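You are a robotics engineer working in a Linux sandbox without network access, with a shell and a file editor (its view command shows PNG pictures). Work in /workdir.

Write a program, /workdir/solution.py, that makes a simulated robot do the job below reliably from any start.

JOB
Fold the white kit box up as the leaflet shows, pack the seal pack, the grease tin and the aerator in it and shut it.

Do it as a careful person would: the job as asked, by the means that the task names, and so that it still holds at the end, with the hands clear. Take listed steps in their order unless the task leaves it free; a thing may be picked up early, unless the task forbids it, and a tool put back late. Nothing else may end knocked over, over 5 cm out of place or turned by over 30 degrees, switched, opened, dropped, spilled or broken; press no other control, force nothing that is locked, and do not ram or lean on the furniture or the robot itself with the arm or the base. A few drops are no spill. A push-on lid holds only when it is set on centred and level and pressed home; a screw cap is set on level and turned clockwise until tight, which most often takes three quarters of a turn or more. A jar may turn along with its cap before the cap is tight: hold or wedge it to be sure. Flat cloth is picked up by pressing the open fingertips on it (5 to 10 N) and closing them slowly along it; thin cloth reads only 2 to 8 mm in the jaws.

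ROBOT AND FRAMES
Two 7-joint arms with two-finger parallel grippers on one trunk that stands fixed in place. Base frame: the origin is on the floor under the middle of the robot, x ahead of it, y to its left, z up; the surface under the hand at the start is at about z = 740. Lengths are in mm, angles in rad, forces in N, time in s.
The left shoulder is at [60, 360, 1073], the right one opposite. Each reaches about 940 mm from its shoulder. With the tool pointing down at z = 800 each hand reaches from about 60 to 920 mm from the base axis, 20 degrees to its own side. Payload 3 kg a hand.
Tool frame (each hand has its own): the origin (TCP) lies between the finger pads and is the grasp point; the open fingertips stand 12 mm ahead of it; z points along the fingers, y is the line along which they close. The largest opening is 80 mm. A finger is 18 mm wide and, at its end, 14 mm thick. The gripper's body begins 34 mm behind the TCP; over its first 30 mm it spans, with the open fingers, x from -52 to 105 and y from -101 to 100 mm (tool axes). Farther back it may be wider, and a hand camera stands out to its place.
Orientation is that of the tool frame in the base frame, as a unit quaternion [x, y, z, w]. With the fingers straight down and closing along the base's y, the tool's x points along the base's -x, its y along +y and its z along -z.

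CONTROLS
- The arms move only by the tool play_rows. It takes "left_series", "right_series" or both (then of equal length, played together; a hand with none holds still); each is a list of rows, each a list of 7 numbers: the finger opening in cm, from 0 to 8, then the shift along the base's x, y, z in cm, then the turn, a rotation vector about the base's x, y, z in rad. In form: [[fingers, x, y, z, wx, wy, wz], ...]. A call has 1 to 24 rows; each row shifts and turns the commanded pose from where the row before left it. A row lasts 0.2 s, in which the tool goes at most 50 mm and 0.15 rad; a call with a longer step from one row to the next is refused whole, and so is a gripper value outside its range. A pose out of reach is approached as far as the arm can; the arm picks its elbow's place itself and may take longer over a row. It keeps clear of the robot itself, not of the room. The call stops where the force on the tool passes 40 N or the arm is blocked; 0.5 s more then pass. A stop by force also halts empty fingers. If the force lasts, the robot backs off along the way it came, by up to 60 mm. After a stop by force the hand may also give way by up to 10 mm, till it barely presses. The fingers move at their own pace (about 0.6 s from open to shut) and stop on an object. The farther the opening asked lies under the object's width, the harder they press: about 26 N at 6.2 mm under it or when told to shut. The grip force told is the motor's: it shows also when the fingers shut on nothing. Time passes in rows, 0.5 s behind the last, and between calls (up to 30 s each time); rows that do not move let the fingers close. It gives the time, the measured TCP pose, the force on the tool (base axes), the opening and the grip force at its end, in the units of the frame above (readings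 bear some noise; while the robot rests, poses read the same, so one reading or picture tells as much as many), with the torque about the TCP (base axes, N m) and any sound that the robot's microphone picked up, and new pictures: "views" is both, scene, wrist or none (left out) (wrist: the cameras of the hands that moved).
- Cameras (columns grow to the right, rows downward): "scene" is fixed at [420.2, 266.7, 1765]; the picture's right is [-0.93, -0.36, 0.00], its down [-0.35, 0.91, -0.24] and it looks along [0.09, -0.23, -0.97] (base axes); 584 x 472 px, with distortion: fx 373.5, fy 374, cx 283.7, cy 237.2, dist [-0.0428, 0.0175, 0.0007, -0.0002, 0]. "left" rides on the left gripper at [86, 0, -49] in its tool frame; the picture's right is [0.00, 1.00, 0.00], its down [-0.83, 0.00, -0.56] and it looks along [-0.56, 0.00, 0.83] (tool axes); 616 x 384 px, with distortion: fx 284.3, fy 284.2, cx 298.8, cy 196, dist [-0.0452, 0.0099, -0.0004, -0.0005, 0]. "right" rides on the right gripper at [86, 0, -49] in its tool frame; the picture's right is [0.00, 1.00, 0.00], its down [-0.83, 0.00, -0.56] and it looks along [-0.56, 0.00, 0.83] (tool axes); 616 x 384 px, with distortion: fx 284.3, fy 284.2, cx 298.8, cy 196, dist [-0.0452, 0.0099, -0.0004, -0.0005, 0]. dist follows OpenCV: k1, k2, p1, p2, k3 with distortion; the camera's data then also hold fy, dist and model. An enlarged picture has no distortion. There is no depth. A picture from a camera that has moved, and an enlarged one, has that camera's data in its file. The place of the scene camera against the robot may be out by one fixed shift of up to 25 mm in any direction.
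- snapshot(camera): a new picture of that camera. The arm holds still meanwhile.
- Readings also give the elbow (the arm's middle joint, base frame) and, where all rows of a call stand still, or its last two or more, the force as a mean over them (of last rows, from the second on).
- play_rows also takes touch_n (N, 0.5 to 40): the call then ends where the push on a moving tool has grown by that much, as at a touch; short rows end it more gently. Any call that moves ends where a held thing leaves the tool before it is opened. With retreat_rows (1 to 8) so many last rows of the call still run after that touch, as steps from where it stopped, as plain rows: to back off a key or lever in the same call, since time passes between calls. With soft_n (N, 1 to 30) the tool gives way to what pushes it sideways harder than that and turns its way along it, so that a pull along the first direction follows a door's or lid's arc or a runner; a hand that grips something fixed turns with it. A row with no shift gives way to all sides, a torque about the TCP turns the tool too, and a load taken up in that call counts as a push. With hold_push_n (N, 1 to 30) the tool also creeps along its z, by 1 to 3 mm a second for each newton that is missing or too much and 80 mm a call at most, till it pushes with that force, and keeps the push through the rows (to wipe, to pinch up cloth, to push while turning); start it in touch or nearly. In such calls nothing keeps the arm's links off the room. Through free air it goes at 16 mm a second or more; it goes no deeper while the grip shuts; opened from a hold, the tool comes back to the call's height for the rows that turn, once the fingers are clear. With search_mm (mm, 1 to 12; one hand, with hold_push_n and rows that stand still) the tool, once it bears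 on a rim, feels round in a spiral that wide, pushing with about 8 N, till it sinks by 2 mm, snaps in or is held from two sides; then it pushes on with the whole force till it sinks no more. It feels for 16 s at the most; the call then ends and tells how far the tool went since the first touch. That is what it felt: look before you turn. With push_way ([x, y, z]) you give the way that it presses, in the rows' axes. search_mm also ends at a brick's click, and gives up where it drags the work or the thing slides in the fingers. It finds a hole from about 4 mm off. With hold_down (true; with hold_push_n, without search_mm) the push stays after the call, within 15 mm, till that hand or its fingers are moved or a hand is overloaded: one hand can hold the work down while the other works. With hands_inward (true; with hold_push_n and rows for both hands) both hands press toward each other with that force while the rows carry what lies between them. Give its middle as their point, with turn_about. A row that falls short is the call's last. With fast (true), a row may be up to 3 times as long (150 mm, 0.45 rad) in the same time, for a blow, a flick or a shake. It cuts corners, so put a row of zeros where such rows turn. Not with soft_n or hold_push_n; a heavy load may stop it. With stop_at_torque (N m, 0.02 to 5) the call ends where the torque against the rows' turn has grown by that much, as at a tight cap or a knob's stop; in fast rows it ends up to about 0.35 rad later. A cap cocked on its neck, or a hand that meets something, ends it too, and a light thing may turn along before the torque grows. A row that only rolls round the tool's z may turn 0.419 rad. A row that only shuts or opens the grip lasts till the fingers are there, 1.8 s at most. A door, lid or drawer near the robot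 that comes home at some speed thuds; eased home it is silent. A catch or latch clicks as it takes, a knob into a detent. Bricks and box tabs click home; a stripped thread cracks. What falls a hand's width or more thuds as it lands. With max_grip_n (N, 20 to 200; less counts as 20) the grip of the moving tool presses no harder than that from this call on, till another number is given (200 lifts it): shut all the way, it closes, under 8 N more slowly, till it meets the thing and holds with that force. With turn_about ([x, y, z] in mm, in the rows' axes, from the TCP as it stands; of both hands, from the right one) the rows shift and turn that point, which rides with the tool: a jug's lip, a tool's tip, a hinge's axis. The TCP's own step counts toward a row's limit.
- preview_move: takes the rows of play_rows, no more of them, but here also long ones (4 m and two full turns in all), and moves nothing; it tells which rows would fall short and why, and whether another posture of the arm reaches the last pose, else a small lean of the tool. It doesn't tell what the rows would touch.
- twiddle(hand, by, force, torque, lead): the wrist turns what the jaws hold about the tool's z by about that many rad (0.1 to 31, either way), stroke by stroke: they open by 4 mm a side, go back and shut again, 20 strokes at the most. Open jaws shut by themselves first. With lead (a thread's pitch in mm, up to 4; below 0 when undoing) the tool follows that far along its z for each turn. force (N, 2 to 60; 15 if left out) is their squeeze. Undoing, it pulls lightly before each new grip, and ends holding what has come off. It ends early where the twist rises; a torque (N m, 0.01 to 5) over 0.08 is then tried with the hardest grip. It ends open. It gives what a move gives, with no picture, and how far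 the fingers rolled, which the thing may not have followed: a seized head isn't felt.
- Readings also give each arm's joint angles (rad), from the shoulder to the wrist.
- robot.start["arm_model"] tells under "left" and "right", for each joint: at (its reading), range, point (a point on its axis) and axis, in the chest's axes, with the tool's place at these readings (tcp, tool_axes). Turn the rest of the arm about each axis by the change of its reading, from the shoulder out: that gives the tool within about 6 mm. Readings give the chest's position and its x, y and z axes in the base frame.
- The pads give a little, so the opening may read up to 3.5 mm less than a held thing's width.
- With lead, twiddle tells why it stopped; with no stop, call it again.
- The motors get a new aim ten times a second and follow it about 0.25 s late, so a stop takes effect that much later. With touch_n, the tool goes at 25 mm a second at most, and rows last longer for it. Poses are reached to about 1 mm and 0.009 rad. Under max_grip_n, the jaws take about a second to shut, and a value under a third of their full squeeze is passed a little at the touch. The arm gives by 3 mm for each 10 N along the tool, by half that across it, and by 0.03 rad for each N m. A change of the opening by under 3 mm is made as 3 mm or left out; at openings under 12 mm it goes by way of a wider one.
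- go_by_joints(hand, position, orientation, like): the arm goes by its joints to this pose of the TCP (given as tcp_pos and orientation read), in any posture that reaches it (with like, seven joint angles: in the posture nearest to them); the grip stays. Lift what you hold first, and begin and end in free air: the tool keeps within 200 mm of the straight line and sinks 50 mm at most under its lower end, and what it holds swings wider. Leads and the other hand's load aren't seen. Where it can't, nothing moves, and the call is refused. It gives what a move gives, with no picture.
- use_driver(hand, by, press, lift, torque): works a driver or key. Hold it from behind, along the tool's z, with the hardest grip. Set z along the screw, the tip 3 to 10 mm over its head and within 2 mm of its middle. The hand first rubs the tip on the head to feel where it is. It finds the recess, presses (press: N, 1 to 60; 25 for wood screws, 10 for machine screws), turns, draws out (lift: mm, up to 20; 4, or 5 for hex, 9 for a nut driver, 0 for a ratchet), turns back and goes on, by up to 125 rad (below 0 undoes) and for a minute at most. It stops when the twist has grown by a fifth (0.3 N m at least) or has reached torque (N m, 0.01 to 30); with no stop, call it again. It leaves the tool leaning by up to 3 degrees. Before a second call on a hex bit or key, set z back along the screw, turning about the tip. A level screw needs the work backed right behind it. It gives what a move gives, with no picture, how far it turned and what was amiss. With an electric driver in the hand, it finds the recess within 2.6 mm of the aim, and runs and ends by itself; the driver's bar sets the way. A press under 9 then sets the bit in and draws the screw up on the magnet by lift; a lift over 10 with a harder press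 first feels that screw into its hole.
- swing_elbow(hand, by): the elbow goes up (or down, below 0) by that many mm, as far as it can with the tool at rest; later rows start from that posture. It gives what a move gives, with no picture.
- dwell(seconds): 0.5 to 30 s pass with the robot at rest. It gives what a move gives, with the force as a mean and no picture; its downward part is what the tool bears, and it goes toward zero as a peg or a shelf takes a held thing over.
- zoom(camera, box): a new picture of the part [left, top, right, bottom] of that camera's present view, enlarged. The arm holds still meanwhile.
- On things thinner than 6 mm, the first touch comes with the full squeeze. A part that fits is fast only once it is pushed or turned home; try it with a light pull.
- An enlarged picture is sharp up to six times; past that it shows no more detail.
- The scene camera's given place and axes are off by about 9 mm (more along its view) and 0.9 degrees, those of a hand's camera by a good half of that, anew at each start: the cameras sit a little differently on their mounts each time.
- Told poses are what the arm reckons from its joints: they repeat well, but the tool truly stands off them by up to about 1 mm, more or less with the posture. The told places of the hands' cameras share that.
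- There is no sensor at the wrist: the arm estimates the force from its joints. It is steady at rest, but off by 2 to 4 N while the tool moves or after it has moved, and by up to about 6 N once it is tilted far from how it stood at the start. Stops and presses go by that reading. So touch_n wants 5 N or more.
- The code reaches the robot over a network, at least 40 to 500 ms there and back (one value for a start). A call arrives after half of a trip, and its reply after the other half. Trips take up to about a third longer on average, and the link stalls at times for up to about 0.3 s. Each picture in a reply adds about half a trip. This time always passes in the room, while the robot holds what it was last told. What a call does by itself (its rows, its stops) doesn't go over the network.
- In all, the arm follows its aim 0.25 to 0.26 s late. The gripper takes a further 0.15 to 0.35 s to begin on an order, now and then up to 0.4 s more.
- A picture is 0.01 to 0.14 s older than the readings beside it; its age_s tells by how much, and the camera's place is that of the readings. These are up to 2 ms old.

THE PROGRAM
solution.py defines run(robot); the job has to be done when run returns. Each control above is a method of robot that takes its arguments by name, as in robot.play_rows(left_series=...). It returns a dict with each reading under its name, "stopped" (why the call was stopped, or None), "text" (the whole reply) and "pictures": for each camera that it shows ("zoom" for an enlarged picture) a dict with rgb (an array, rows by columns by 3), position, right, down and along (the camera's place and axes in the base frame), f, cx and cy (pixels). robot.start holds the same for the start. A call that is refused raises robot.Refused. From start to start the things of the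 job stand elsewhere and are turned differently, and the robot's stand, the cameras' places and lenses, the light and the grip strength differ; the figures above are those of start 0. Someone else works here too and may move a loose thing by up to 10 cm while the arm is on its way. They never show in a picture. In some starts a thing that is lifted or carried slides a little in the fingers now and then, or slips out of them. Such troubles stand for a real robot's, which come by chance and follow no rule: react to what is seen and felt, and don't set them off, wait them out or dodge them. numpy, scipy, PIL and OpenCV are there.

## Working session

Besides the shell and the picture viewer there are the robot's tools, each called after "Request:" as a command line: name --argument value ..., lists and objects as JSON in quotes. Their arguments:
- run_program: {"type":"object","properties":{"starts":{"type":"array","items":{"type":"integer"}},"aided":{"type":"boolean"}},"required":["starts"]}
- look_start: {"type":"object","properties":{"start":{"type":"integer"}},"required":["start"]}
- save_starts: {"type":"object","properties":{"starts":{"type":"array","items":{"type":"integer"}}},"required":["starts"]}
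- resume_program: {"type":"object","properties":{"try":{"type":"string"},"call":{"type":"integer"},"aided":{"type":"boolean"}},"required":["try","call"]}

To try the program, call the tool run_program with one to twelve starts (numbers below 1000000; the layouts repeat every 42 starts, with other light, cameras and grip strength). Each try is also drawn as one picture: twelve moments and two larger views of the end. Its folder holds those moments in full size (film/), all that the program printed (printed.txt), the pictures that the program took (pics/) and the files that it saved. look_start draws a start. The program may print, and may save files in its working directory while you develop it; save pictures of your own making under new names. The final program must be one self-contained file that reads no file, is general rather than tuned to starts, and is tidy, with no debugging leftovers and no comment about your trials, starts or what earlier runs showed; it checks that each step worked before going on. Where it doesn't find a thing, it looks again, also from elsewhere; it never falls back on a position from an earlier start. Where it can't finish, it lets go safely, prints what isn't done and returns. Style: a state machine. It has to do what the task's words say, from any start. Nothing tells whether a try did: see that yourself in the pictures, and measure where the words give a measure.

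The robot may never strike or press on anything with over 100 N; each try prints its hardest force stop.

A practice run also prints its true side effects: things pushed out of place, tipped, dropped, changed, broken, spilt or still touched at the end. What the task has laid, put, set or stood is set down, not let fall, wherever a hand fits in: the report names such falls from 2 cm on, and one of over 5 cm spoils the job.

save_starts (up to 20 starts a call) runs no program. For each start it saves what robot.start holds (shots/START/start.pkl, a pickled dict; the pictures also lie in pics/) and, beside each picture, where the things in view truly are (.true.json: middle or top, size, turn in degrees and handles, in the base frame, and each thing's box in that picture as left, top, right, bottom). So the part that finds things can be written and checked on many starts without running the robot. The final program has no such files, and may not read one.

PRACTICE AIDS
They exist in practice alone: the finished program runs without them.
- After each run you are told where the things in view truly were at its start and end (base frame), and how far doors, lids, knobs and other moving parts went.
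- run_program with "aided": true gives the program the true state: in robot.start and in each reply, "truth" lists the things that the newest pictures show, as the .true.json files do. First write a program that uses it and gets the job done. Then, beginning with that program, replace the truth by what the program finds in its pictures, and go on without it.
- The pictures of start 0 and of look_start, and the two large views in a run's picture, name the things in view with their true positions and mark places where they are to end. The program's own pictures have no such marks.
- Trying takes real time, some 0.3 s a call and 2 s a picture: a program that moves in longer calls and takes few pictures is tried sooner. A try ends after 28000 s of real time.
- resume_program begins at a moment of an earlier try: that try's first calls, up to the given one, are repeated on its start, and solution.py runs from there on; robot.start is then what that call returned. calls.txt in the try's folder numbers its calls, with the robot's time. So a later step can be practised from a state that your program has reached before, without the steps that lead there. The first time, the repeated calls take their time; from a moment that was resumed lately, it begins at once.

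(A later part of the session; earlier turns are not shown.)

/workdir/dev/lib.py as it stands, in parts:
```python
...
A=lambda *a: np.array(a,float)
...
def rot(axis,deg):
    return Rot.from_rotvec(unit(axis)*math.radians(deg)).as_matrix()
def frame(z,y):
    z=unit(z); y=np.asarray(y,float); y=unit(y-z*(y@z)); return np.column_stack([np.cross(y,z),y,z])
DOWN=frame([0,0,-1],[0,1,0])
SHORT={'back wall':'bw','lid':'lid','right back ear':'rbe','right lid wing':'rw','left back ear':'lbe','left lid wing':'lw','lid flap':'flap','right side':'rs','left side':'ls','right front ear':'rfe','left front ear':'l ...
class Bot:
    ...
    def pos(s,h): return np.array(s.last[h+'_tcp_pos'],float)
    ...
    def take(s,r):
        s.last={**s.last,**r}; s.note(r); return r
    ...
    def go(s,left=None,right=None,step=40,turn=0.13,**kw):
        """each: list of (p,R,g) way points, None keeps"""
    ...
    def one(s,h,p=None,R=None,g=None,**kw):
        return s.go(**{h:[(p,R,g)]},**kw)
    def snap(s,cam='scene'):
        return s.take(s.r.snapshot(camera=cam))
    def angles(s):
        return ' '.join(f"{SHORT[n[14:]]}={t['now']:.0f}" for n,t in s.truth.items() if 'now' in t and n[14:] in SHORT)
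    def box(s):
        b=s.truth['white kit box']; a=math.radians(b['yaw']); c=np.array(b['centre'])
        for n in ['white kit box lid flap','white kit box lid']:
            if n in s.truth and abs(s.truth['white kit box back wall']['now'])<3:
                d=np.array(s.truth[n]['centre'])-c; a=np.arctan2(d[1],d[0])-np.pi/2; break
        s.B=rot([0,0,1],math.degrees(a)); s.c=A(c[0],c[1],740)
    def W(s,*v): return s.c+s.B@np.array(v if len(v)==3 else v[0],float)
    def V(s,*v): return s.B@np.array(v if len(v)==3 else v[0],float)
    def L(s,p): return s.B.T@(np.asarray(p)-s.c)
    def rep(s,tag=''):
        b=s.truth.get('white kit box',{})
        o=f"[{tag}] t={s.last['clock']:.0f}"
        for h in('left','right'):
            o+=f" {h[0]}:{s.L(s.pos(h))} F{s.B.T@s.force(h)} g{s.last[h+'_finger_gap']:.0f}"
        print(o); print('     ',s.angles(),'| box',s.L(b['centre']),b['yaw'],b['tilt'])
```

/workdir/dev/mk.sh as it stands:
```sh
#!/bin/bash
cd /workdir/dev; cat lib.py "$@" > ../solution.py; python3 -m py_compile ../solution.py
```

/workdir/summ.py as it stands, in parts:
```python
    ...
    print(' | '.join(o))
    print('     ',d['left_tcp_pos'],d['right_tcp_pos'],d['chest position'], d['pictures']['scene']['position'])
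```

```bash
cd /workdir; cat > dev/ortho.py <<'E'
import numpy as np,json,cv2,glob,sys
def load(f):
    c=json.load(open(f.replace('.png','.json'))); c={k:(np.array(v) if isinstance(v,list) else v) for k,v in c.items()}
    c['rgb']=cv2.imread(f); return c
def project(c,P):
    d=P-c['position']; z=d@c['along']; x=d@c['right']/z; y=d@c['down']/z
    if 'dist' in c:
        k1,k2,p1,p2,k3=c['dist']; r=x*x+y*y; q=1+k1*r+k2*r*r+k3*r**3
        x,y=x*q+2*p1*x*y+p2*(r+2*x*x),y*q+p1*(r+2*y*y)+2*p2*x*y
    return c['cx']+c['f']*x,c['cy']+c.get('fy',c['f'])*y
def ortho(c,cen,yaw,xr,yr,s,z):
    X,Y=np.meshgrid(np.arange(xr[0],xr[1],1/s),np.arange(yr[0],yr[1],1/s),indexing='ij')
    a=np.radians(yaw); P=np.stack([cen[0]+X*np.cos(a)-Y*np.sin(a),cen[1]+X*np.sin(a)+Y*np.cos(a),0*X+z],-1)
    u,v=project(c,P)
    im=cv2.remap(c['rgb'],u.astype('f4'),v.astype('f4'),cv2.INTER_LINEAR)
    h,w=c['rgb'].shape[:2]
    return im,(u>1)&(u<w-2)&(v>1)&(v<h-2)
E
cd dev; python3 - <<'E'
from ortho import *
fs=sorted(glob.glob('/workdir/runs/005_start16/pics/*.png')); print([f[-14:] for f in fs])
out=None
for f in [f for f in fs if 'right' in f][1:]+[f for f in fs if 'zoom' in f]:
    im,m=ortho(load(f),(595,15.7),178.75,(-160,160),(-220,380),3,742.5)
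    if out is None: out=im.copy()
    out[m]=im[m]
for x in range(-150,160,50):
    cv2.line(out,(0,(x+160)*3),(15,(x+160)*3),(0,255,255)); cv2.putText(out,str(x),(15,(x+160)*3),0,0.5,(0,255,255))
for y in range(-200,380,50):
    cv2.line(out,((y+220)*3,0),((y+220)*3,15),(0,255,255)); cv2.putText(out,str(y),((y+220)*3,30),0,0.5,(0,255,255))
cv2.imwrite('/workdir/m0.png',out)
E
cut -c1-200 /workdir/runs/005_start16/printed.txt | head -30; tail -2 /workdir/runs/005_start16/printed.txt | cut -c1-700
```

```text
['s/000_left.png', '/000_right.png', '/000_scene.png', '/002_right.png', 's/003_zoom.png', 's/004_zoom.png', '/005_right.png', 's/007_zoom.png', 's/008_zoom.png', '/009_right.png', 's/010_zoom.png', 's/011_zoom.png']
clock: 3.8
left_tcp_pos: [499.7, 399.5, 1050.2]
left_orientation: [0.0, 1.0, 0.0, 0.001]
left_contact_force: [-1.7, 0.1, -1.0]
left_torque: [-0.09, -0.03, 0.15]
left_finger_gap: 80.0
left_finger_force: 0.0
left_joint angles: [-0.049, -0.295, -0.038, 2.447, -0.014, 0.988, -0.079]
left_elbow: [46.9, 362.9, 1399.0]
right_tcp_pos: [625.7, 80.7, 922.9]
right_orientation: [0.0, 0.97, -0.001, -0.244]
right_contact_force: [0.9, 0.8, -2.7]
right_torque: [-0.17, 0.16, -0.05]
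right_finger_gap: 80.0
right_finger_force: 0.1
right_joint angles: [0.534, 1.232, 0.166, 0.457, 0.127, 1.864, 0.632]
right_elbow: [332.9, -183.0, 1101.2]
right hand out of reach, approached as far as the arm can: row 6 (row 6: the arm is stretched; short by 40.0 mm and 0.105 rad)
right joints allow a turn about the tool's z of: [1.396, -4.363]
chest position: [-0.0, -0.1, 1073.0]
chest axes: [[1.0, 0.0, 0.0], [0.0, 1.0, 0.0], [0.0, 0.0, 1.0]]
['white kit box', 'seal pack', 'white kit box inside', 'grease tin', 'aerator', 'white kit box front wall', 'white kit box wall top', 'white kit box left front ear', 'white kit box left side', 'white 
clock: 6.6
left_tcp_pos: [499.8, 399.5, 1050.1]
left_orientation: [0.0, 1.0, 0.0, 0.0]
left_contact_force: [-1.1, 0.5, 0.2]
left_torque: [-0.1, 0.01, 0.12]
left_finger_gap: 80.0
left_finger_force: 0.1
left_joint angles: [-0.049, -0.293, -0.038, 2.447, -0.012, 0.988, -0.079]
dict_keys(['stopped', 'text', 'clock', 'left_tcp_pos', 'left_orientation', 'left_contact_force', 'left_torque', 'left_finger_gap', 'left_finger_force', 'left_joint angles', 'left_elbow', 'right_tcp_pos', 'right_orientation', 'right_contact_force', 'right_torque', 'right_finger_gap', 'right_finger_force', 'right_joint angles', 'right_elbow', "right joints allow a turn about the tool's z of", 'chest position', 'chest axes', 'truth', 'pictures'])
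[{'name': 'white kit box', 'centre': [595.0, 16.0, 741.0], 'size': [183.0, 193.0, 3.0], 'yaw': 179.0, 'tilt': 0, 'foot_top_z': [740.0, 743.0]}, {'name': 'seal pack', 'centre': [482.0, 419.0, 750.0], 'size': [70.0, 45.0, 20.0], 'yaw': -103.0, 'tilt': 0, 'foot_top_z': [740.0, 760.0]}, {'name': 'white kit box inside', 'top': [595.0, 14.0, 743.0], 'size': [156.0, 156.0], 'yaw': 179.0}, {'name': 'grease tin', 'centre': [461.0, 301.0, 750.0], 'size': [48.0, 48.0, 20.0], 'yaw': -56.0, 'tilt': 0, 'foot_top_z': [740.0, 760.0]}, {'name': 'aerator', 'centre': [447.0, -335.0, 749.0], 'size': [24.0, 24.0, 19.0], 'yaw': -102.0, 'tilt': 0, 'foot_top_z': [740.0, 759.0]}, {'name': 'white kit box lid', 'centr
```

View /workdir/m0.png

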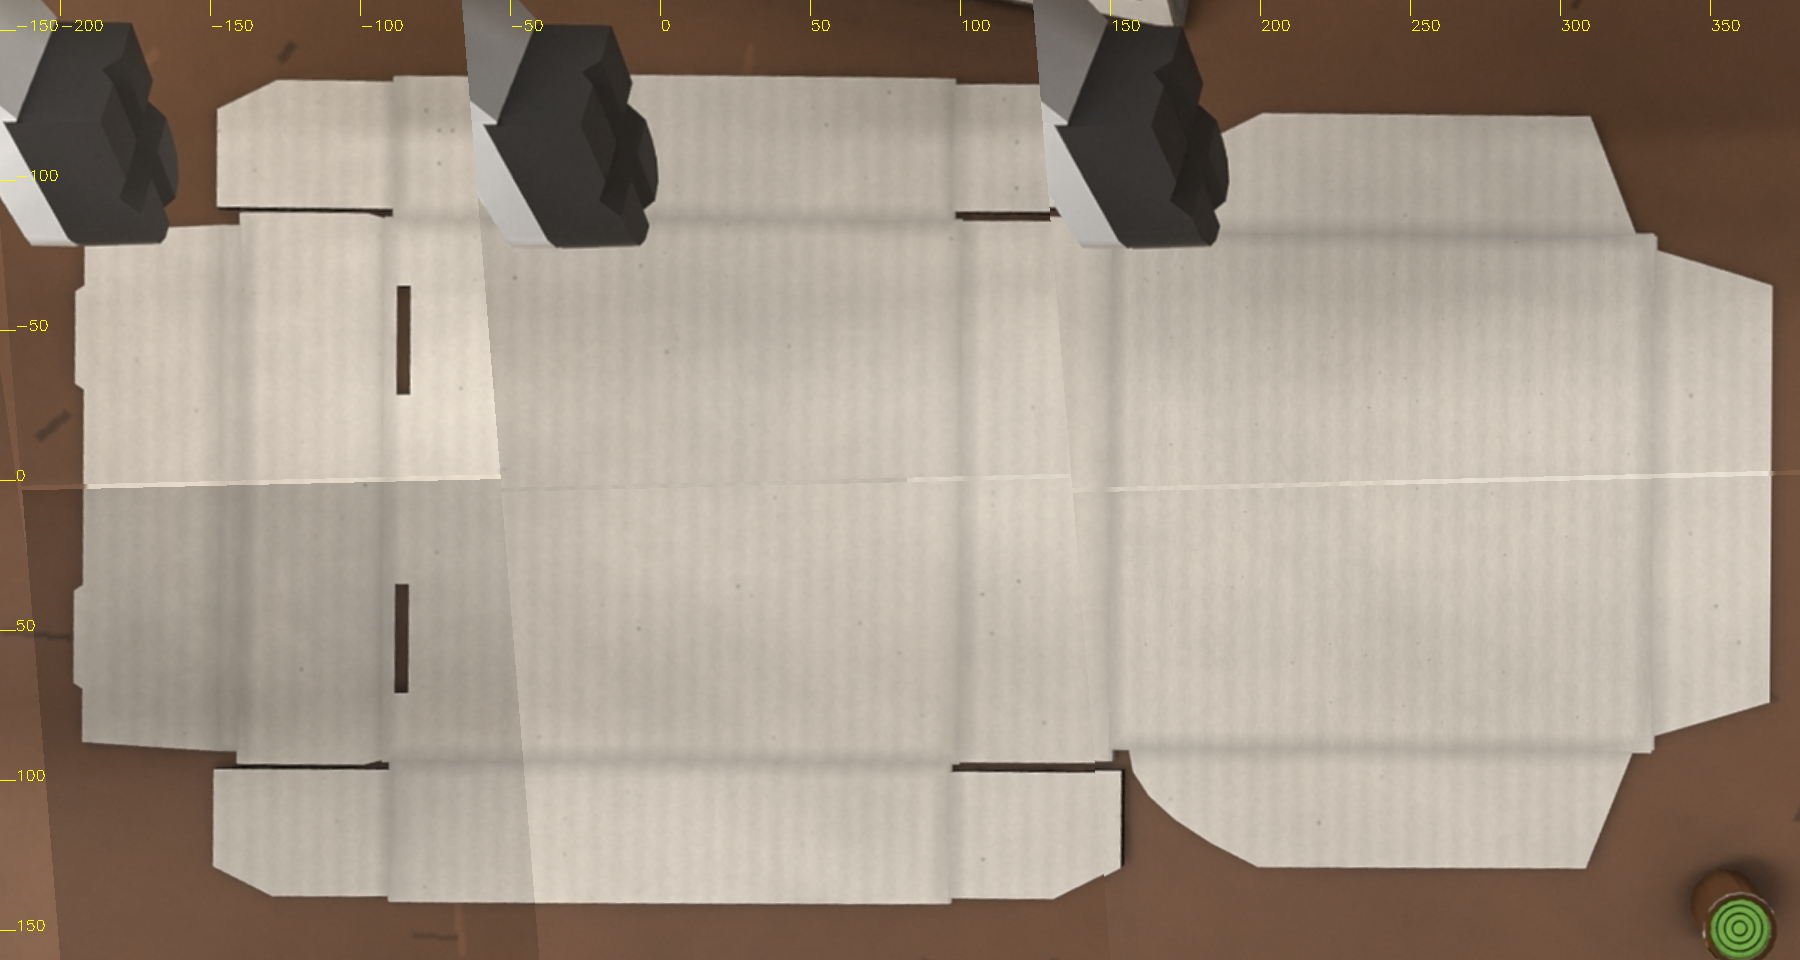

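```bash
cd /workdir/dev; python3 - <<'E'
s=open('lib.py').read()
s=s.replace('''        print(o); print('     ',s.angles(),'| box',s.L(b['centre']),b['yaw'],b['tilt'])''','''        print(o,'|',s.angles(),'| box',s.L(b['centre']),b['yaw'],b['tilt'])''')
s=s.replace('''if 'now' in t and n[14:] in SHORT)''','''if 'now' in t and n[14:] in SHORT and abs(t['now'])>0.4)''')
s+='''
def fin():
    print('.'*1700)
'''
open('lib.py','w').write(s)
E
cat > e2.py <<'E'
def run(robot):
    b=Bot(robot); b.box()
    RR=frame(b.V(0,-0.3,-1),b.V(-1,0,0)); 
    if (RR[:,0]@b.V(0,1,0))<0: RR=frame(RR[:,2],-RR[:,1])
    RL=frame(b.V(-0.09,0,-1),b.V(1,0,0))
    if (RL[:,0]@b.V(0,1,0))>0: RL=frame(RL[:,2],-RL[:,1])
    sg=np.sign(RL[:,1]@b.V(1,0,0))
    off=RL@A(0,40*sg,12)   # outer pad's lower edge
    b.go(left=(b.W(150,-60,80)-off,RL,80),right=(b.W(20,60,80),RR,60))
    b.one('right',b.W(20,60,25))
    r=b.one('right',hold_push_n=15,hold_down=True); b.rep('hold')
    b.one('left',b.W(148,-60,8)-off)
    b.one('left',b.W(148,-60,-3)-off,touch_n=6,step=2,views='both'); b.rep('table')
    z=b.L(b.pos('left')+off)[2]; print('z',z)
    z0=1.6
    b.one('left',b.W(146,-60,z0)-off); b.rep('up')
    for x in(142,140,139,138):
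        b.one('left',b.W(x,-60,z0)-off); b.rep(f'x{x}')
    for x,z in((138,3),(137.7,6),(137,10),(135,15),(131,20),(125,22),(115,24),(105,25),(98,25),(93,25)):
        b.one('left',b.W(x,-60,z)-off,views='scene' if z in(10,24) else None); b.rep(f'x{x} z{z}')
    b.snap(); b.rep('90')
    b.one('left',b.W(125,-60,25)-off); b.rep('rel')
    b.take(robot.dwell(seconds=5)); b.rep('5s')
    b.snap(); b.rep('snap')
    for x,z in((80,25),(70,22),(65,14),(60,8)):
        b.one('left',b.W(x,-60,z)-off,step=10); b.rep(f'x{x} z{z}')
        b.go(left=[(b.W(95,-60,25)-off,),(b.W(120,-60,25)-off,)],step=10); b.rep('rel')
        b.take(robot.dwell(seconds=5)); b.snap(); b.rep('5s')
    b.take(robot.dwell(seconds=30)); b.snap(); b.rep('35s')
    fin()
E
./mk.sh e2.py
```

```text
(no output)
```

Request:
run_program --starts '[16]' --aided true

```text
start 16: the program ran to its end; ended at 102 s after 42 calls; force stops 0; side effects: kit box is still touched; picture: runs/006_start16/film.png
truly, at the start (base frame, mm): white kit box middle [595.0, 16.0, 741.0], turned 179.0 degrees; seal pack middle [482.0, 419.0, 750.0], turned -103.0 degrees; white kit box inside top [595.0, 14.0, 743.0], turned 179.0 degrees; grease tin middle [461.0, 301.0, 750.0], turned -56.0 degrees; aerator middle [447.0, -335.0, 749.0], turned -102.0 degrees; white kit box back wall middle [592.0, -105.0, 741.0], turned to -0.0 degrees (shut 90.0, open 0.0); white kit box right back ear middle [477.0, -102.0, 741.0], turned to 0.0 degrees (shut 90.0, open 0.0); white kit box right side middle [480.0, 18.0, 741.0], turned to 0.0 degrees (shut 90.0, open 0.0); white kit box lid middle [590.0, -221.0, 741.0], turned to 0.0 degrees (shut 90.0, open 0.0); white kit box left back ear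 middle [708.0, -107.0, 741.0], turned to 0.0 degrees (shut 90.0, open 0.0); white kit box right lid wing middle [484.0, -221.0, 741.0], turned to 0.0 degrees (shut 90.0, open 0.0); white kit box left side middle [711.0, 13.0, 741.0], turned to 0.0 degrees (shut 90.0, open 0.0); white kit box left lid wing middle [695.0, -226.0, 741.0], turned to 0.0 degrees (shut 90.0, open 0.0); white kit box front wall middle [598.0, 136.0, 741.0], turned to -0.0 degrees (shut 90.0, open 0.0); white kit box right front ear middle [483.0, 141.0, 741.0], turned to -0.0 degrees (shut 90.0, open 0.0); white kit box lid flap middle [587.0, -332.0, 741.0], turned to 0.0 degrees (shut 90.0, open 0.0)
truly, at the end (base frame, mm): white kit box middle [597.0, 18.0, 741.0], turned 179.0 degrees; seal pack middle [482.0, 419.0, 750.0], turned -103.0 degrees; white kit box inside top [597.0, 16.0, 743.0], turned 179.0 degrees; grease tin middle [461.0, 301.0, 750.0], turned -56.0 degrees; white kit box back wall middle [595.0, -103.0, 741.0], turned to 0.0 degrees (shut 90.0, open 0.0); white kit box right side middle [481.0, 20.0, 742.0], turned to 0.1 degrees (shut 90.0, open 0.0); white kit box right front ear middle [484.0, 143.0, 742.0], turned to -0.0 degrees (shut 90.0, open 0.0); white kit box front wall middle [600.0, 139.0, 742.0], turned to -0.0 degrees (shut 90.0, open 0.0); white kit box right back ear middle [479.0, -100.0, 742.0], turned to 0.0 degrees (shut 90.0, open 0.0); white kit box wall top middle [600.0, 166.0, 742.0], turned to -0.0 degrees (shut 90.0, open 0.0); white kit box inner wall middle [601.0, 193.0, 742.0], turned to 0.0 degrees (shut 90.0, open 0.0); white kit box left side middle [713.0, 15.0, 742.0], turned to 0.0 degrees (shut 90.0, open 0.0); white kit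 box left back ear middle [710.0, -105.0, 742.0], turned to 0.0 degrees (shut 90.0, open 0.0); white kit box lid middle [592.0, -218.0, 742.0], turned to -0.0 degrees (shut 90.0, open 0.0); white kit box left front ear middle [715.0, 138.0, 742.0], turned to -0.0 degrees (shut 90.0, open 0.0); white kit box left lid wing middle [698.0, -224.0, 742.0], turned to 0.0 degrees (shut 90.0, open 0.0)
truly, parts that move: white kit box back wall turns from 90 (shut) to 0 (open) degrees: -0 at the start, -0 to -0 on the way, 0 at the end; white kit box right back ear turns from 90 (shut) to 0 (open) degrees: 0 at the start, 0 to 0 on the way, 0 at the end; white kit box right side turns from 90 (shut) to 0 (open) degrees: 0 at the start, 0 to 0.1 on the way, 0.1 at the end; white kit box lid turns from 90 (shut) to 0 (open) degrees: 0 at the start, 0 to 0 on the way, -0 at the end; white kit box left back ear turns from 90 (shut) to 0 (open) degrees: 0 at the start, 0 to 0 on the way, 0 at the end; white kit box right lid wing turns from 90 (shut) to 0 (open) degrees: 0 at the start, 0 to 0 on the way, 0 at the end; white kit box left side turns from 90 (shut) to 0 (open) degrees: 0 at the start, 0 to 0 on the way, 0 at the end; white kit box left lid wing turns from 90 (shut) to 0 (open) degrees: 0 at the start, 0 to 0 on the way, 0 at the end
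6] g60 |  | box [-2. -1.  1.] 179.0 0
[rel] t=55 l:[ 81.  -60.9  40.7] F[ 0.8 -0.7  2.1] g80 r:[18.7 56.2 17.2] F[-1.7  2.4 13.4] g60 |  | box [-2. -1.  1.] 179.0 0
[5s] t=60 l:[ 80.8 -61.   40.7] F[ 0.9 -0.8  2.2] g80 r:[18.5 56.1 17.2] F[ 0.3  3.2 14.2] g60 |  | box [-2. -1.  1.] 179.0 0
[x60 z8] t=63 l:[ 20.3 -60.6  24.3] F[-0.6 -1.9  0.4] g80 r:[18.5 56.  17.2] F[ 0.5  3.1 14.4] g60 |  | box [-2. -1.  1.] 179.0 0
[rel] t=65 l:[ 80.  -60.4  40.8] F[0.3 0.1 0.4] g80 r:[18.4 56.  17.2] F[-0.2  2.7 13.7] g60 |  | box [-2. -1.  1.] 179.0 0
[5s] t=71 l:[ 79.8 -60.6  40.7] F[-0.1  0.1  0.6] g80 r:[18.3 55.9 17.2] F[-0.3  2.7 14. ] g60 |  | box [-2. -2.  1.] 179.0 0
[35s] t=102 l:[ 79.9 -60.6  40.7] F[-0.1  0.1  0.4] g80 r:[17.8 55.8 17.1] F[-1.4  2.6 15.2] g60 |  | box [-2. -2.  1.] 179.0 0
.................................................................................................................................................................................................................................................................................................................................................................................................................................................................................................................................................................................................................................................................................................................................................................................................................................................................................................................................................................................................................................................................................................................................................................................................................................................................................................................................................................................................................................................................................................................................................................................................................................................................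...................................................................................................
```

```bash
cd /workdir; cat > pr.sh <<'E'
#!/bin/bash
d=$(ls -d /workdir/runs/* | sort | tail -${1:-1} | head -1); echo $d; grep -v '^\.\.\.\.' $d/printed.txt | sed 's/  */ /g;s/\[ /[/g;s/ \]/]/g' | cut -c1-260
E
chmod +x pr.sh; ./pr.sh
```

```text
/workdir/runs/006_start16
[hold] t=6 l:[111.7 -59.1 96.2] F[1. -1.8 -1.1] g80 r:[19.9 59.5 18.6] F[-2.3 0.9 -1.2] g60 | | box [0. 0. 1.] 179.0 0
STOP: stopped in row 6 (left hand): the force on the tool changed by as much as was asked; the commanded pose now lies on the row's line, as far along as the tool got
[table] t=9 l:[109.6 -58.9 17.8] F[2.6 -1.8 1.5] g80 r:[19.3 57.5 17.2] F[1. 5.3 14.8] g60 | | box [-1. -0. 1.] 179.0 0
z 2.262798754045548
[up] t=10 l:[107.4 -59.8 17.4] F[3.9 -0.9 4.] g80 r:[19.3 57.5 17.2] F[0.5 5. 14.4] g60 | | box [-1. -0. 1.] 179.0 0
[x142] t=11 l:[103.1 -60.4 17.2] F[4. -2.4 4.2] g80 r:[19.2 57.4 17.2] F[0.3 4.9 14.3] g60 | | box [-1. -0. 1.] 179.0 0
[x140] t=12 l:[101.8 -60.3 17.3] F[5.6 -1.7 3.1] g80 r:[19.2 57.4 17.2] F[0.5 4.7 14.5] g60 | | box [-1. -0. 1.] 179.0 0
[x139] t=13 l:[100.2 -60.2 17.4] F[3.9 -1.8 1.3] g80 r:[19.2 57.3 17.2] F[0.3 4.6 14.5] g60 | | box [-1. -0. 1.] 179.0 0
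[x138] t=14 l:[99.7 -60.1 17.4] F[4.8 -2.1 1.5] g80 r:[19.1 57.3 17.2] F[0.2 4.6 14.4] g60 | | box [-1. -0. 1.] 179.0 0
[x138 z3] t=15 l:[99. -60.1 18.8] F[1.9 -1.6 -1.] g80 r:[19.1 57.2 17.2] F[-0.1 4.5 14.1] g60 | | box [-1. -1. 1.] 179.0 0
[x137.7 z6] t=16 l:[98.3 -60.2 21.5] F[1.6 -0.1 -1.4] g80 r:[19. 57.2 17.2] F[-0.1 4.3 14.] g60 | | box [-1. -1. 1.] 179.0 0
[x137 z10] t=17 l:[97.8 -60. 26.] F[0.5 -0.5 0.5] g80 r:[19. 57.2 17.2] F[0.2 4. 14.5] g60 | | box [-1. -1. 1.] 179.0 0
[x135 z15] t=18 l:[96.1 -59.8 29.8] F[-0.3 0.5 -0.4] g80 r:[18.9 56.8 17.1] F[-0.1 4.1 14.2] g60 | | box [-1. -1. 1.] 179.0 0
[x131 z20] t=19 l:[92.5 -60.9 35.3] F[0.3 -2.8 -0.1] g80 r:[18.9 56.8 17.1] F[0.2 3.8 14.6] g60 | | box [-1. -1. 1.] 179.0 0
[x125 z22] t=20 l:[86.5 -60.1 37.3] F[1.4 -0.9 0.9] g80 r:[18.8 56.8 17.1] F[-0.1 4.1 14.5] g60 | | box [-1. -1. 1.] 179.0 0
[x115 z24] t=20 l:[75.8 -60.3 39.1] F[0.4 0.9 -0.5] g80 r:[18.8 56.7 17.1] F[0.2 4.2 14.9] g60 | | box [-1. -1. 1.] 179.0 0
[x105 z25] t=22 l:[66.2 -60.1 40.3] F[-0.6 -0.8 -0.8] g80 r:[18.8 56.7 17.1] F[-0.8 3.8 13.3] g60 | | box [-1. -1. 1.] 179.0 0
[x98 z25] t=22 l:[58.7 -60.8 40.8] F[-1.5 -1.5 0.] g80 r:[18.8 56.7 17.1] F[0.3 4.2 15.4] g60 | | box [-1. -1. 1.] 179.0 0
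[x93 z25] t=23 l:[54.2 -60.4 39.9] F[-0.7 -0.3 -0.6] g80 r:[18.8 56.7 17.1] F[-0.9 3.7 13.4] g60 | | box [-1. -1. 1.] 179.0 0
[90] t=23 l:[54.2 -60.4 39.9] F[-0.7 -0.3 -0.6] g80 r:[18.8 56.7 17.1] F[-0.9 3.7 13.4] g60 | | box [-1. -1. 1.] 179.0 0
[rel] t=25 l:[85.3 -60.9 40.1] F[0.4 -0.1 -0.4] g80 r:[18.7 56.6 17.1] F[-0.8 3.4 13.8] g60 | | box [-1. -1. 1.] 179.0 0
[5s] t=30 l:[85.6 -60.3 40.3] F[0.6 0.4 -0.4] g80 r:[18.7 56.5 17.1] F[-0.8 3.4 14.] g60 | | box [-2. -1. 1.] 179.0 0
[snap] t=30 l:[85.6 -60.3 40.3] F[0.6 0.4 -0.4] g80 r:[18.7 56.5 17.1] F[-0.8 3.4 14.] g60 | | box [-2. -1. 1.] 179.0 0
[x80 z25] t=33 l:[40.8 -60. 40.3] F[0. -1.9 -0.5] g80 r:[18.6 56.5 17.1] F[-0.6 3.3 14.3] g60 | | box [-2. -1. 1.] 179.0 0
[rel] t=34 l:[80.5 -60.2 40.3] F[-0.6 -1. 1.] g80 r:[18.6 56.4 17.1] F[-1. 3.5 14.] g60 | | box [-2. -1. 1.] 179.0 0
[5s] t=40 l:[80.6 -60.2 40.2] F[-0.4 -1. 0.8] g80 r:[18.6 56.4 17.1] F[-1.1 3.1 13.9] g60 | | box [-2. -1. 1.] 179.0 0
[x70 z22] t=42 l:[31. -60.9 37.3] F[-0.1 -0.2 0.6] g80 r:[18.6 56.3 17.1] F[-0.5 3.3 14.7] g60 | | box [-2. -1. 1.] 179.0 0
[rel] t=44 l:[81.1 -60.6 40.] F[-0.7 -1.1 0.5] g80 r:[18.5 56.3 17.1] F[-2. 2.4 12.4] g60 | | box [-2. -1. 1.] 179.0 0
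[5s] t=50 l:[80.9 -60.6 40.1] F[-0.4 -1.2 0.7] g80 r:[18.5 56.3 17.1] F[-1.3 2.8 13.7] g60 | | box [-2. -1. 1.] 179.0 0
[x65 z14] t=52 l:[25.4 -60.9 29.5] F[1.4 -0.4 -0.5] g80 r:[18.7 56.2 17.2] F[-1.3 2.9 13.6] g60 | | box [-2. -1. 1.] 179.0 0
[rel] t=55 l:[81. -60.9 40.7] F[0.8 -0.7 2.1] g80 r:[18.7 56.2 17.2] F[-1.7 2.4 13.4] g60 | | box [-2. -1. 1.] 179.0 0
[5s] t=60 l:[80.8 -61. 40.7] F[0.9 -0.8 2.2] g80 r:[18.5 56.1 17.2] F[0.3 3.2 14.2] g60 | | box [-2. -1. 1.] 179.0 0
[x60 z8] t=63 l:[20.3 -60.6 24.3] F[-0.6 -1.9 0.4] g80 r:[18.5 56. 17.2] F[0.5 3.1 14.4] g60 | | box [-2. -1. 1.] 179.0 0
[rel] t=65 l:[80. -60.4 40.8] F[0.3 0.1 0.4] g80 r:[18.4 56. 17.2] F[-0.2 2.7 13.7] g60 | | box [-2. -1. 1.] 179.0 0
[5s] t=71 l:[79.8 -60.6 40.7] F[-0.1 0.1 0.6] g80 r:[18.3 55.9 17.2] F[-0.3 2.7 14.] g60 | | box [-2. -2. 1.] 179.0 0
[35s] t=102 l:[79.9 -60.6 40.7] F[-0.1 0.1 0.4] g80 r:[17.8 55.8 17.1] F[-1.4 2.6 15.2] g60 | | box [-2. -2. 1.] 179.0 0
```

```bash
cd /workdir/dev; python3 - <<'E'
s=open('lib.py').read()
s=s[:s.index('def fin():')]
s+='''
    def look(s,P,cam='scene',mm=90):
        c=s.r.start['pictures'][cam] if cam=='scene' else s.snap(cam)['pictures'][cam]
        d=np.asarray(P)-c['position']; z=d@c['along']; x=d@c['right']/z; y=d@c['down']/z
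        q=1+c['dist'][0]*(x*x+y*y)+c['dist'][1]*(x*x+y*y)**2
        u=c['cx']+c['f']*x*q; v=c['cy']+c['f']*y*q; h=c['f']*mm/z
        H,W=c['rgb'].shape[:2]; hv=h*H/W
        u=min(max(u,h),W-h); v=min(max(v,hv),H-hv)
        return s.take(s.r.zoom(camera=cam,box=[int(u-h),int(v-hv),int(u+h),int(v+hv)]))
_log=open('log.txt','w')
def print(*a):
    _log.write(' '.join(str(x) for x in a)+'\\n'); _log.flush()
'''
open('lib.py','w').write(s)
E
cat > ../pr.sh <<'E'
#!/bin/bash
d=$(ls -d /workdir/runs/* | sort -V | tail -${1:-1} | head -1); echo $d; cat $d/log.txt $d/printed.txt 2>/dev/null| sed 's/  */ /g;s/\[ /[/g;s/ \]/]/g' | cut -c1-300
E
cat > ../mont.py <<'E'
import sys,glob,os,re
from PIL import Image,ImageDraw
# usage: mont.py pattern cols scale [run index from the end] [first:last]
pat=sys.argv[1]; cols=int(sys.argv[2]); sc=float(sys.argv[3]); k=int(sys.argv[4]) if len(sys.argv)>4 else 1
d=sorted(glob.glob('/workdir/runs/*'),key=lambda x:int(os.path.basename(x).split('_')[0]))[-k] if k<50 else glob.glob(f'/workdir/runs/{k:03d}_*')[0]
fs=sorted(f for f in glob.glob(d+'/**/*.png',recursive=True) if re.search(pat,f[len(d):]))
if len(sys.argv)>5: fs=eval('fs['+sys.argv[5]+']')
ims=[Image.open(f).convert('RGB') for f in fs]
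w=int(max(i.width for i in ims)*sc); h=int(max(i.height for i in ims)*sc)
W=Image.new('RGB',(w*cols,h*((len(ims)+cols-1)//cols)))
for i,(f,im) in enumerate(zip(fs,ims)):
    im=im.resize((int(im.width*sc),int(im.height*sc)),Image.LANCZOS); ImageDraw.Draw(im).text((3,3),os.path.basename(f)[:-4],fill='yellow')
    W.paste(im,(w*(i%cols),h*(i//cols)))
W.save('/workdir/m0.png'); print(d,len(fs),W.size)
E
cat > e3.py <<'E'
def run(robot):
    b=Bot(robot); b.box()
    # right hand in front of the left camera
    RL=frame([0,0,-1],[1,0,0])
    if RL[1,0]<0: RL=frame([0,0,-1],[-1,0,0])
    RL=rot([1,0,0],-35)@RL
    pl=A(520,150,850)
    RR=DOWN@rot([0,0,1],-89)
    b.go(left=(pl,RL,80),right=(A(520,-20,860),RR,20))
    b.look(b.pos('right')+A(0,0,10),'left',60)
    b.one('right',R=DOWN,p=A(520,-40,860))
    b.look(b.pos('right')+A(0,0,10),'left',60)
    b.look(b.pos('right')+A(0,0,80),'scene',200)
    b.one('right',R=RR,g=80)
    b.look(b.pos('right')+A(0,0,80),'scene',200)
E
./mk.sh e3.py
```

```text
(no output)
```

Request:
run_program --starts '[16]' --aided true

```text
start 16: the program ran to its end; ended at 12 s after 9 calls; force stops 0; side effects: none; picture: runs/007_start16/film.png
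truly, at the start (base frame, mm): white kit box middle [595.0, 16.0, 741.0], turned 179.0 degrees; seal pack middle [482.0, 419.0, 750.0], turned -103.0 degrees; white kit box inside top [595.0, 14.0, 743.0], turned 179.0 degrees; grease tin middle [461.0, 301.0, 750.0], turned -56.0 degrees; aerator middle [447.0, -335.0, 749.0], turned -102.0 degrees; white kit box back wall middle [592.0, -105.0, 741.0], turned to -0.0 degrees (shut 90.0, open 0.0); white kit box right back ear middle [477.0, -102.0, 741.0], turned to 0.0 degrees (shut 90.0, open 0.0); white kit box right side middle [480.0, 18.0, 741.0], turned to 0.0 degrees (shut 90.0, open 0.0); white kit box lid middle [590.0, -221.0, 741.0], turned to 0.0 degrees (shut 90.0, open 0.0); white kit box left back ear middle [708.0, -107.0, 741.0], turned to 0.0 degrees (shut 90.0, open 0.0); white kit box right lid wing middle [484.0, -221.0, 741.0], turned to 0.0 degrees (shut 90.0, open 0.0); white kit box left side middle [711.0, 13.0, 741.0], turned to 0.0 degrees (shut 90.0, open 0.0); white kit box left lid wing middle [695.0, -226.0, 741.0], turned to 0.0 degrees (shut 90.0, open 0.0); white kit box front wall middle [598.0, 136.0, 741.0], turned to -0.0 degrees (shut 90.0, open 0.0); white kit box right front ear middle [483.0, 141.0, 741.0], turned to -0.0 degrees (shut 90.0, open 0.0); white kit box lid flap middle [587.0, -332.0, 741.0], turned to 0.0 degrees (shut 90.0, open 0.0)
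truly, at the end (base frame, mm): white kit box middle [595.0, 16.0, 741.0], turned 179.0 degrees; seal pack middle [482.0, 419.0, 750.0], turned -103.0 degrees; white kit box inside top [595.0, 14.0, 743.0], turned 179.0 degrees; grease tin middle [461.0, 301.0, 750.0], turned -56.0 degrees; aerator middle [447.0, -335.0, 749.0], turned -102.0 degrees; white kit box right front ear middle [483.0, 141.0, 741.0], turned to -0.0 degrees (shut 90.0, open 0.0); white kit box front wall middle [598.0, 136.0, 741.0], turned to -0.0 degrees (shut 90.0, open 0.0); white kit box wall top middle [599.0, 164.0, 741.0], turned to -0.0 degrees (shut 90.0, open 0.0); white kit box right side middle [480.0, 18.0, 741.0], turned to 0.0 degrees (shut 90.0, open 0.0); white kit box right back ear middle [477.0, -102.0, 741.0], turned to 0.0 degrees (shut 90.0, open 0.0); white kit box inner wall middle [600.0, 191.0, 741.0], turned to 0.0 degrees (shut 90.0, open 0.0); white kit box back wall middle [592.0, -105.0, 741.0], turned to -0.0 degrees (shut 90.0, open 0.0); white kit box right lid wing middle [484.0, -221.0, 741.0], turned to 0.0 degrees (shut 90.0, open 0.0); white kit box left front ear middle [714.0, 135.0, 741.0], turned to -0.0 degrees (shut 90.0, open 0.0); white kit box lid middle [590.0, -221.0, 741.0], turned to 0.0 degrees (shut 90.0, open 0.0); white kit box left side middle [711.0, 13.0, 741.0], turned to 0.0 degrees (shut 90.0, open 0.0)
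truly, parts that move: white kit box back wall turns from 90 (shut) to 0 (open) degrees: -0 at the start, -0 to -0 on the way, -0 at the end; white kit box right back ear turns from 90 (shut) to 0 (open) degrees: 0 at the start, 0 to 0 on the way, 0 at the end; white kit box right side turns from 90 (shut) to 0 (open) degrees: 0 at the start, 0 to 0 on the way, 0 at the end; white kit box lid turns from 90 (shut) to 0 (open) degrees: 0 at the start, 0 to 0 on the way, 0 at the end; white kit box left back ear turns from 90 (shut) to 0 (open) degrees: 0 at the start, 0 to 0 on the way, 0 at the end; white kit box right lid wing turns from 90 (shut) to 0 (open) degrees: 0 at the start, 0 to 0 on the way, 0 at the end; white kit box left side turns from 90 (shut) to 0 (open) degrees: 0 at the start, 0 to 0 on the way, 0 at the end; white kit box left lid wing turns from 90 (shut) to 0 (open) degrees: 0 at the start, 0 to 0 on the way, 0 at the end
```

```bash
cd /workdir; ./pr.sh; python3 mont.py 'pics/(.*zoom|00[1-9]_left)' 3 1
```

```text
/workdir/runs/007_start16
/workdir/runs/007_start16 6 (1848, 950)
```

View /workdir/m0.png

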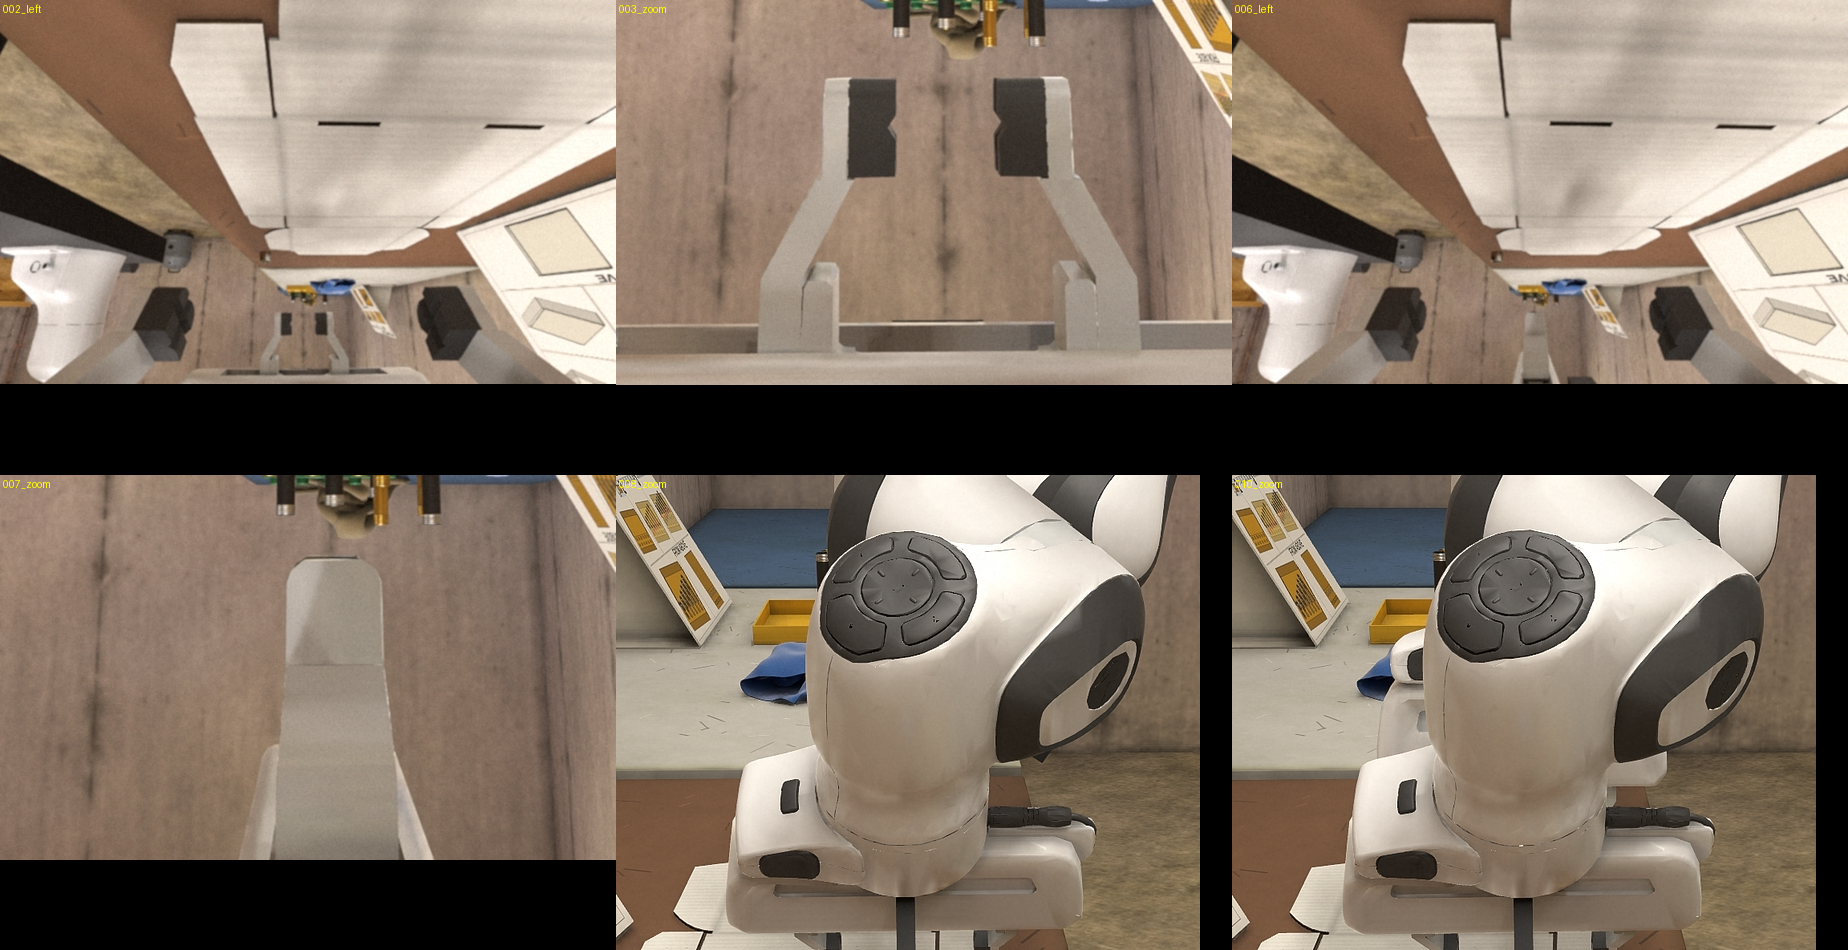

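```bash
cd /workdir/dev; cat > e2.py <<'E'
def run(robot):
    b=Bot(robot); b.box()
    RR=frame(b.V(0,-0.15,-1),b.V(-1,0,0)); 
    if (RR[:,0]@b.V(0,1,0))<0: RR=frame(RR[:,2],-RR[:,1])
    RL=frame(b.V(-0.07,0,-1),b.V(1,0,0))
    if (RL[:,0]@b.V(0,1,0))>0: RL=frame(RL[:,2],-RL[:,1])
    sg=np.sign(RL[:,1]@b.V(1,0,0))
    off=RL@A(0,40*sg,12)   # outer pad's lower edge
    b.go(left=(b.W(150,-60,80)-off,RL,80),right=(b.W(20,70,80),RR,60))
    b.one('right',b.W(20,70,25))
    b.one('right',b.W(20,70,12),step=4); b.rep('hold')
    b.one('left',b.W(148,-60,8)-off)
    for z in(4,3,2,1,0):
        b.one('left',b.W(148,-60,z)-off); b.rep(f'z{z}')
    b.snap()
    z0=1.6
    b.one('left',b.W(146,-60,z0)-off); b.rep('up')
    for x in(142,140,139,138,137,136):
        b.one('left',b.W(x,-60,z0)-off); b.rep(f'x{x}')
    b.look(b.W(140,-60,0))
    for x,z in((136,3),(136,4.5),(136,6),(136,10),(135,15),(131,20),(125,22),(115,24),(105,25),(98,25),(93,25)):
        b.one('left',b.W(x,-60,z)-off); b.rep(f'x{x} z{z}')
        if z==10: b.look(b.W(140,-60,0)); b.snap()
    if b.truth['white kit box right side']['now']<20: return
    b.one('left',b.W(125,-60,25)-off); b.rep('rel')
    b.take(robot.dwell(seconds=5)); b.rep('5s')
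    for x,z in((80,25),(70,22),(65,14),(60,8)):
        b.one('left',b.W(x,-60,z)-off,step=10); b.rep(f'x{x} z{z}')
        b.go(left=[(b.W(95,-60,25)-off,),(b.W(120,-60,25)-off,)],step=10); b.rep('rel')
        b.take(robot.dwell(seconds=5)); b.rep('5s')
    b.take(robot.dwell(seconds=30)); b.snap(); b.rep('35s')
E
./mk.sh e2.py
```

```text
(no output)
```

Request:
run_program --starts '[16]' --aided true

```text
start 16: the program ran to its end; ended at 31 s after 31 calls; force stops 0; side effects: kit box is still touched; picture: runs/008_start16/film.png
truly, at the start (base frame, mm): white kit box middle [595.0, 16.0, 741.0], turned 179.0 degrees; seal pack middle [482.0, 419.0, 750.0], turned -103.0 degrees; white kit box inside top [595.0, 14.0, 743.0], turned 179.0 degrees; grease tin middle [461.0, 301.0, 750.0], turned -56.0 degrees; aerator middle [447.0, -335.0, 749.0], turned -102.0 degrees; white kit box back wall middle [592.0, -105.0, 741.0], turned to -0.0 degrees (shut 90.0, open 0.0); white kit box right back ear middle [477.0, -102.0, 741.0], turned to 0.0 degrees (shut 90.0, open 0.0); white kit box right side middle [480.0, 18.0, 741.0], turned to 0.0 degrees (shut 90.0, open 0.0); white kit box lid middle [590.0, -221.0, 741.0], turned to 0.0 degrees (shut 90.0, open 0.0); white kit box left back ear middle [708.0, -107.0, 741.0], turned to 0.0 degrees (shut 90.0, open 0.0); white kit box right lid wing middle [484.0, -221.0, 741.0], turned to 0.0 degrees (shut 90.0, open 0.0); white kit box left side middle [711.0, 13.0, 741.0], turned to 0.0 degrees (shut 90.0, open 0.0); white kit box left lid wing middle [695.0, -226.0, 741.0], turned to 0.0 degrees (shut 90.0, open 0.0); white kit box front wall middle [598.0, 136.0, 741.0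], turned to -0.0 degrees (shut 90.0, open 0.0); white kit box right front ear middle [483.0, 141.0, 741.0], turned to -0.0 degrees (shut 90.0, open 0.0); white kit box lid flap middle [587.0, -332.0, 741.0], turned to 0.0 degrees (shut 90.0, open 0.0)
truly, at the end (base frame, mm): white kit box middle [597.0, 16.0, 741.0], turned 178.0 degrees; seal pack middle [482.0, 419.0, 750.0], turned -103.0 degrees; white kit box inside top [597.0, 14.0, 743.0], turned 178.0 degrees; grease tin middle [461.0, 301.0, 750.0], turned -56.0 degrees; white kit box back wall middle [593.0, -105.0, 741.0], turned to 0.0 degrees (shut 90.0, open 0.0); white kit box front wall middle [600.0, 136.0, 742.0], turned to 0.0 degrees (shut 90.0, open 0.0); white kit box right side middle [481.0, 19.0, 742.0], turned to 1.3 degrees (shut 90.0, open 0.0); white kit box right front ear middle [485.0, 141.0, 742.0], turned to 0.0 degrees (shut 90.0, open 0.0); white kit box right back ear middle [478.0, -101.0, 742.0], turned to 0.0 degrees (shut 90.0, open 0.0); white kit box wall top middle [601.0, 164.0, 742.0], turned to -0.0 degrees (shut 90.0, open 0.0); white kit box inner wall middle [602.0, 191.0, 742.0], turned to -0.0 degrees (shut 90.0, open 0.0); white kit box left back ear middle [708.0, -108.0, 742.0], turned to 0.0 degrees (shut 90.0, open 0.0); white kit box left side middle [712.0, 12.0, 742.0], turned to 0.0 degrees (shut 90.0, open 0.0); white kit box lid middle [590.0, -221.0, 741.0], turned to -0.0 degrees (shut 90.0, open 0.0); white kit box left front ear middle [716.0, 134.0, 742.0], turned to 0.0 degrees (shut 90.0, open 0.0); white kit box left lid wing middle [695.0, -227.0, 742.0], turned to 0.0 degrees (shut 90.0, open 0.0)
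truly, parts that move: white kit box back wall turns from 90 (shut) to 0 (open) degrees: -0 at the start, -0 to -0 on the way, 0 at the end; white kit box right back ear turns from 90 (shut) to 0 (open) degrees: 0 at the start, 0 to 0 on the way, 0 at the end; white kit box right side turns from 90 (shut) to 0 (open) degrees: 0 at the start, 0 to 2.2 on the way, 1.3 at the end; white kit box lid turns from 90 (shut) to 0 (open) degrees: 0 at the start, 0 to 0 on the way, -0 at the end; white kit box left back ear turns from 90 (shut) to 0 (open) degrees: 0 at the start, 0 to 0 on the way, 0 at the end; white kit box right lid wing turns from 90 (shut) to 0 (open) degrees: 0 at the start, 0 to 0 on the way, 0 at the end; white kit box left side turns from 90 (shut) to 0 (open) degrees: 0 at the start, 0 to 0 on the way, 0 at the end; white kit box left lid wing turns from 90 (shut) to 0 (open) degrees: 0 at the start, 0 to 0 on the way, 0 at the end
```

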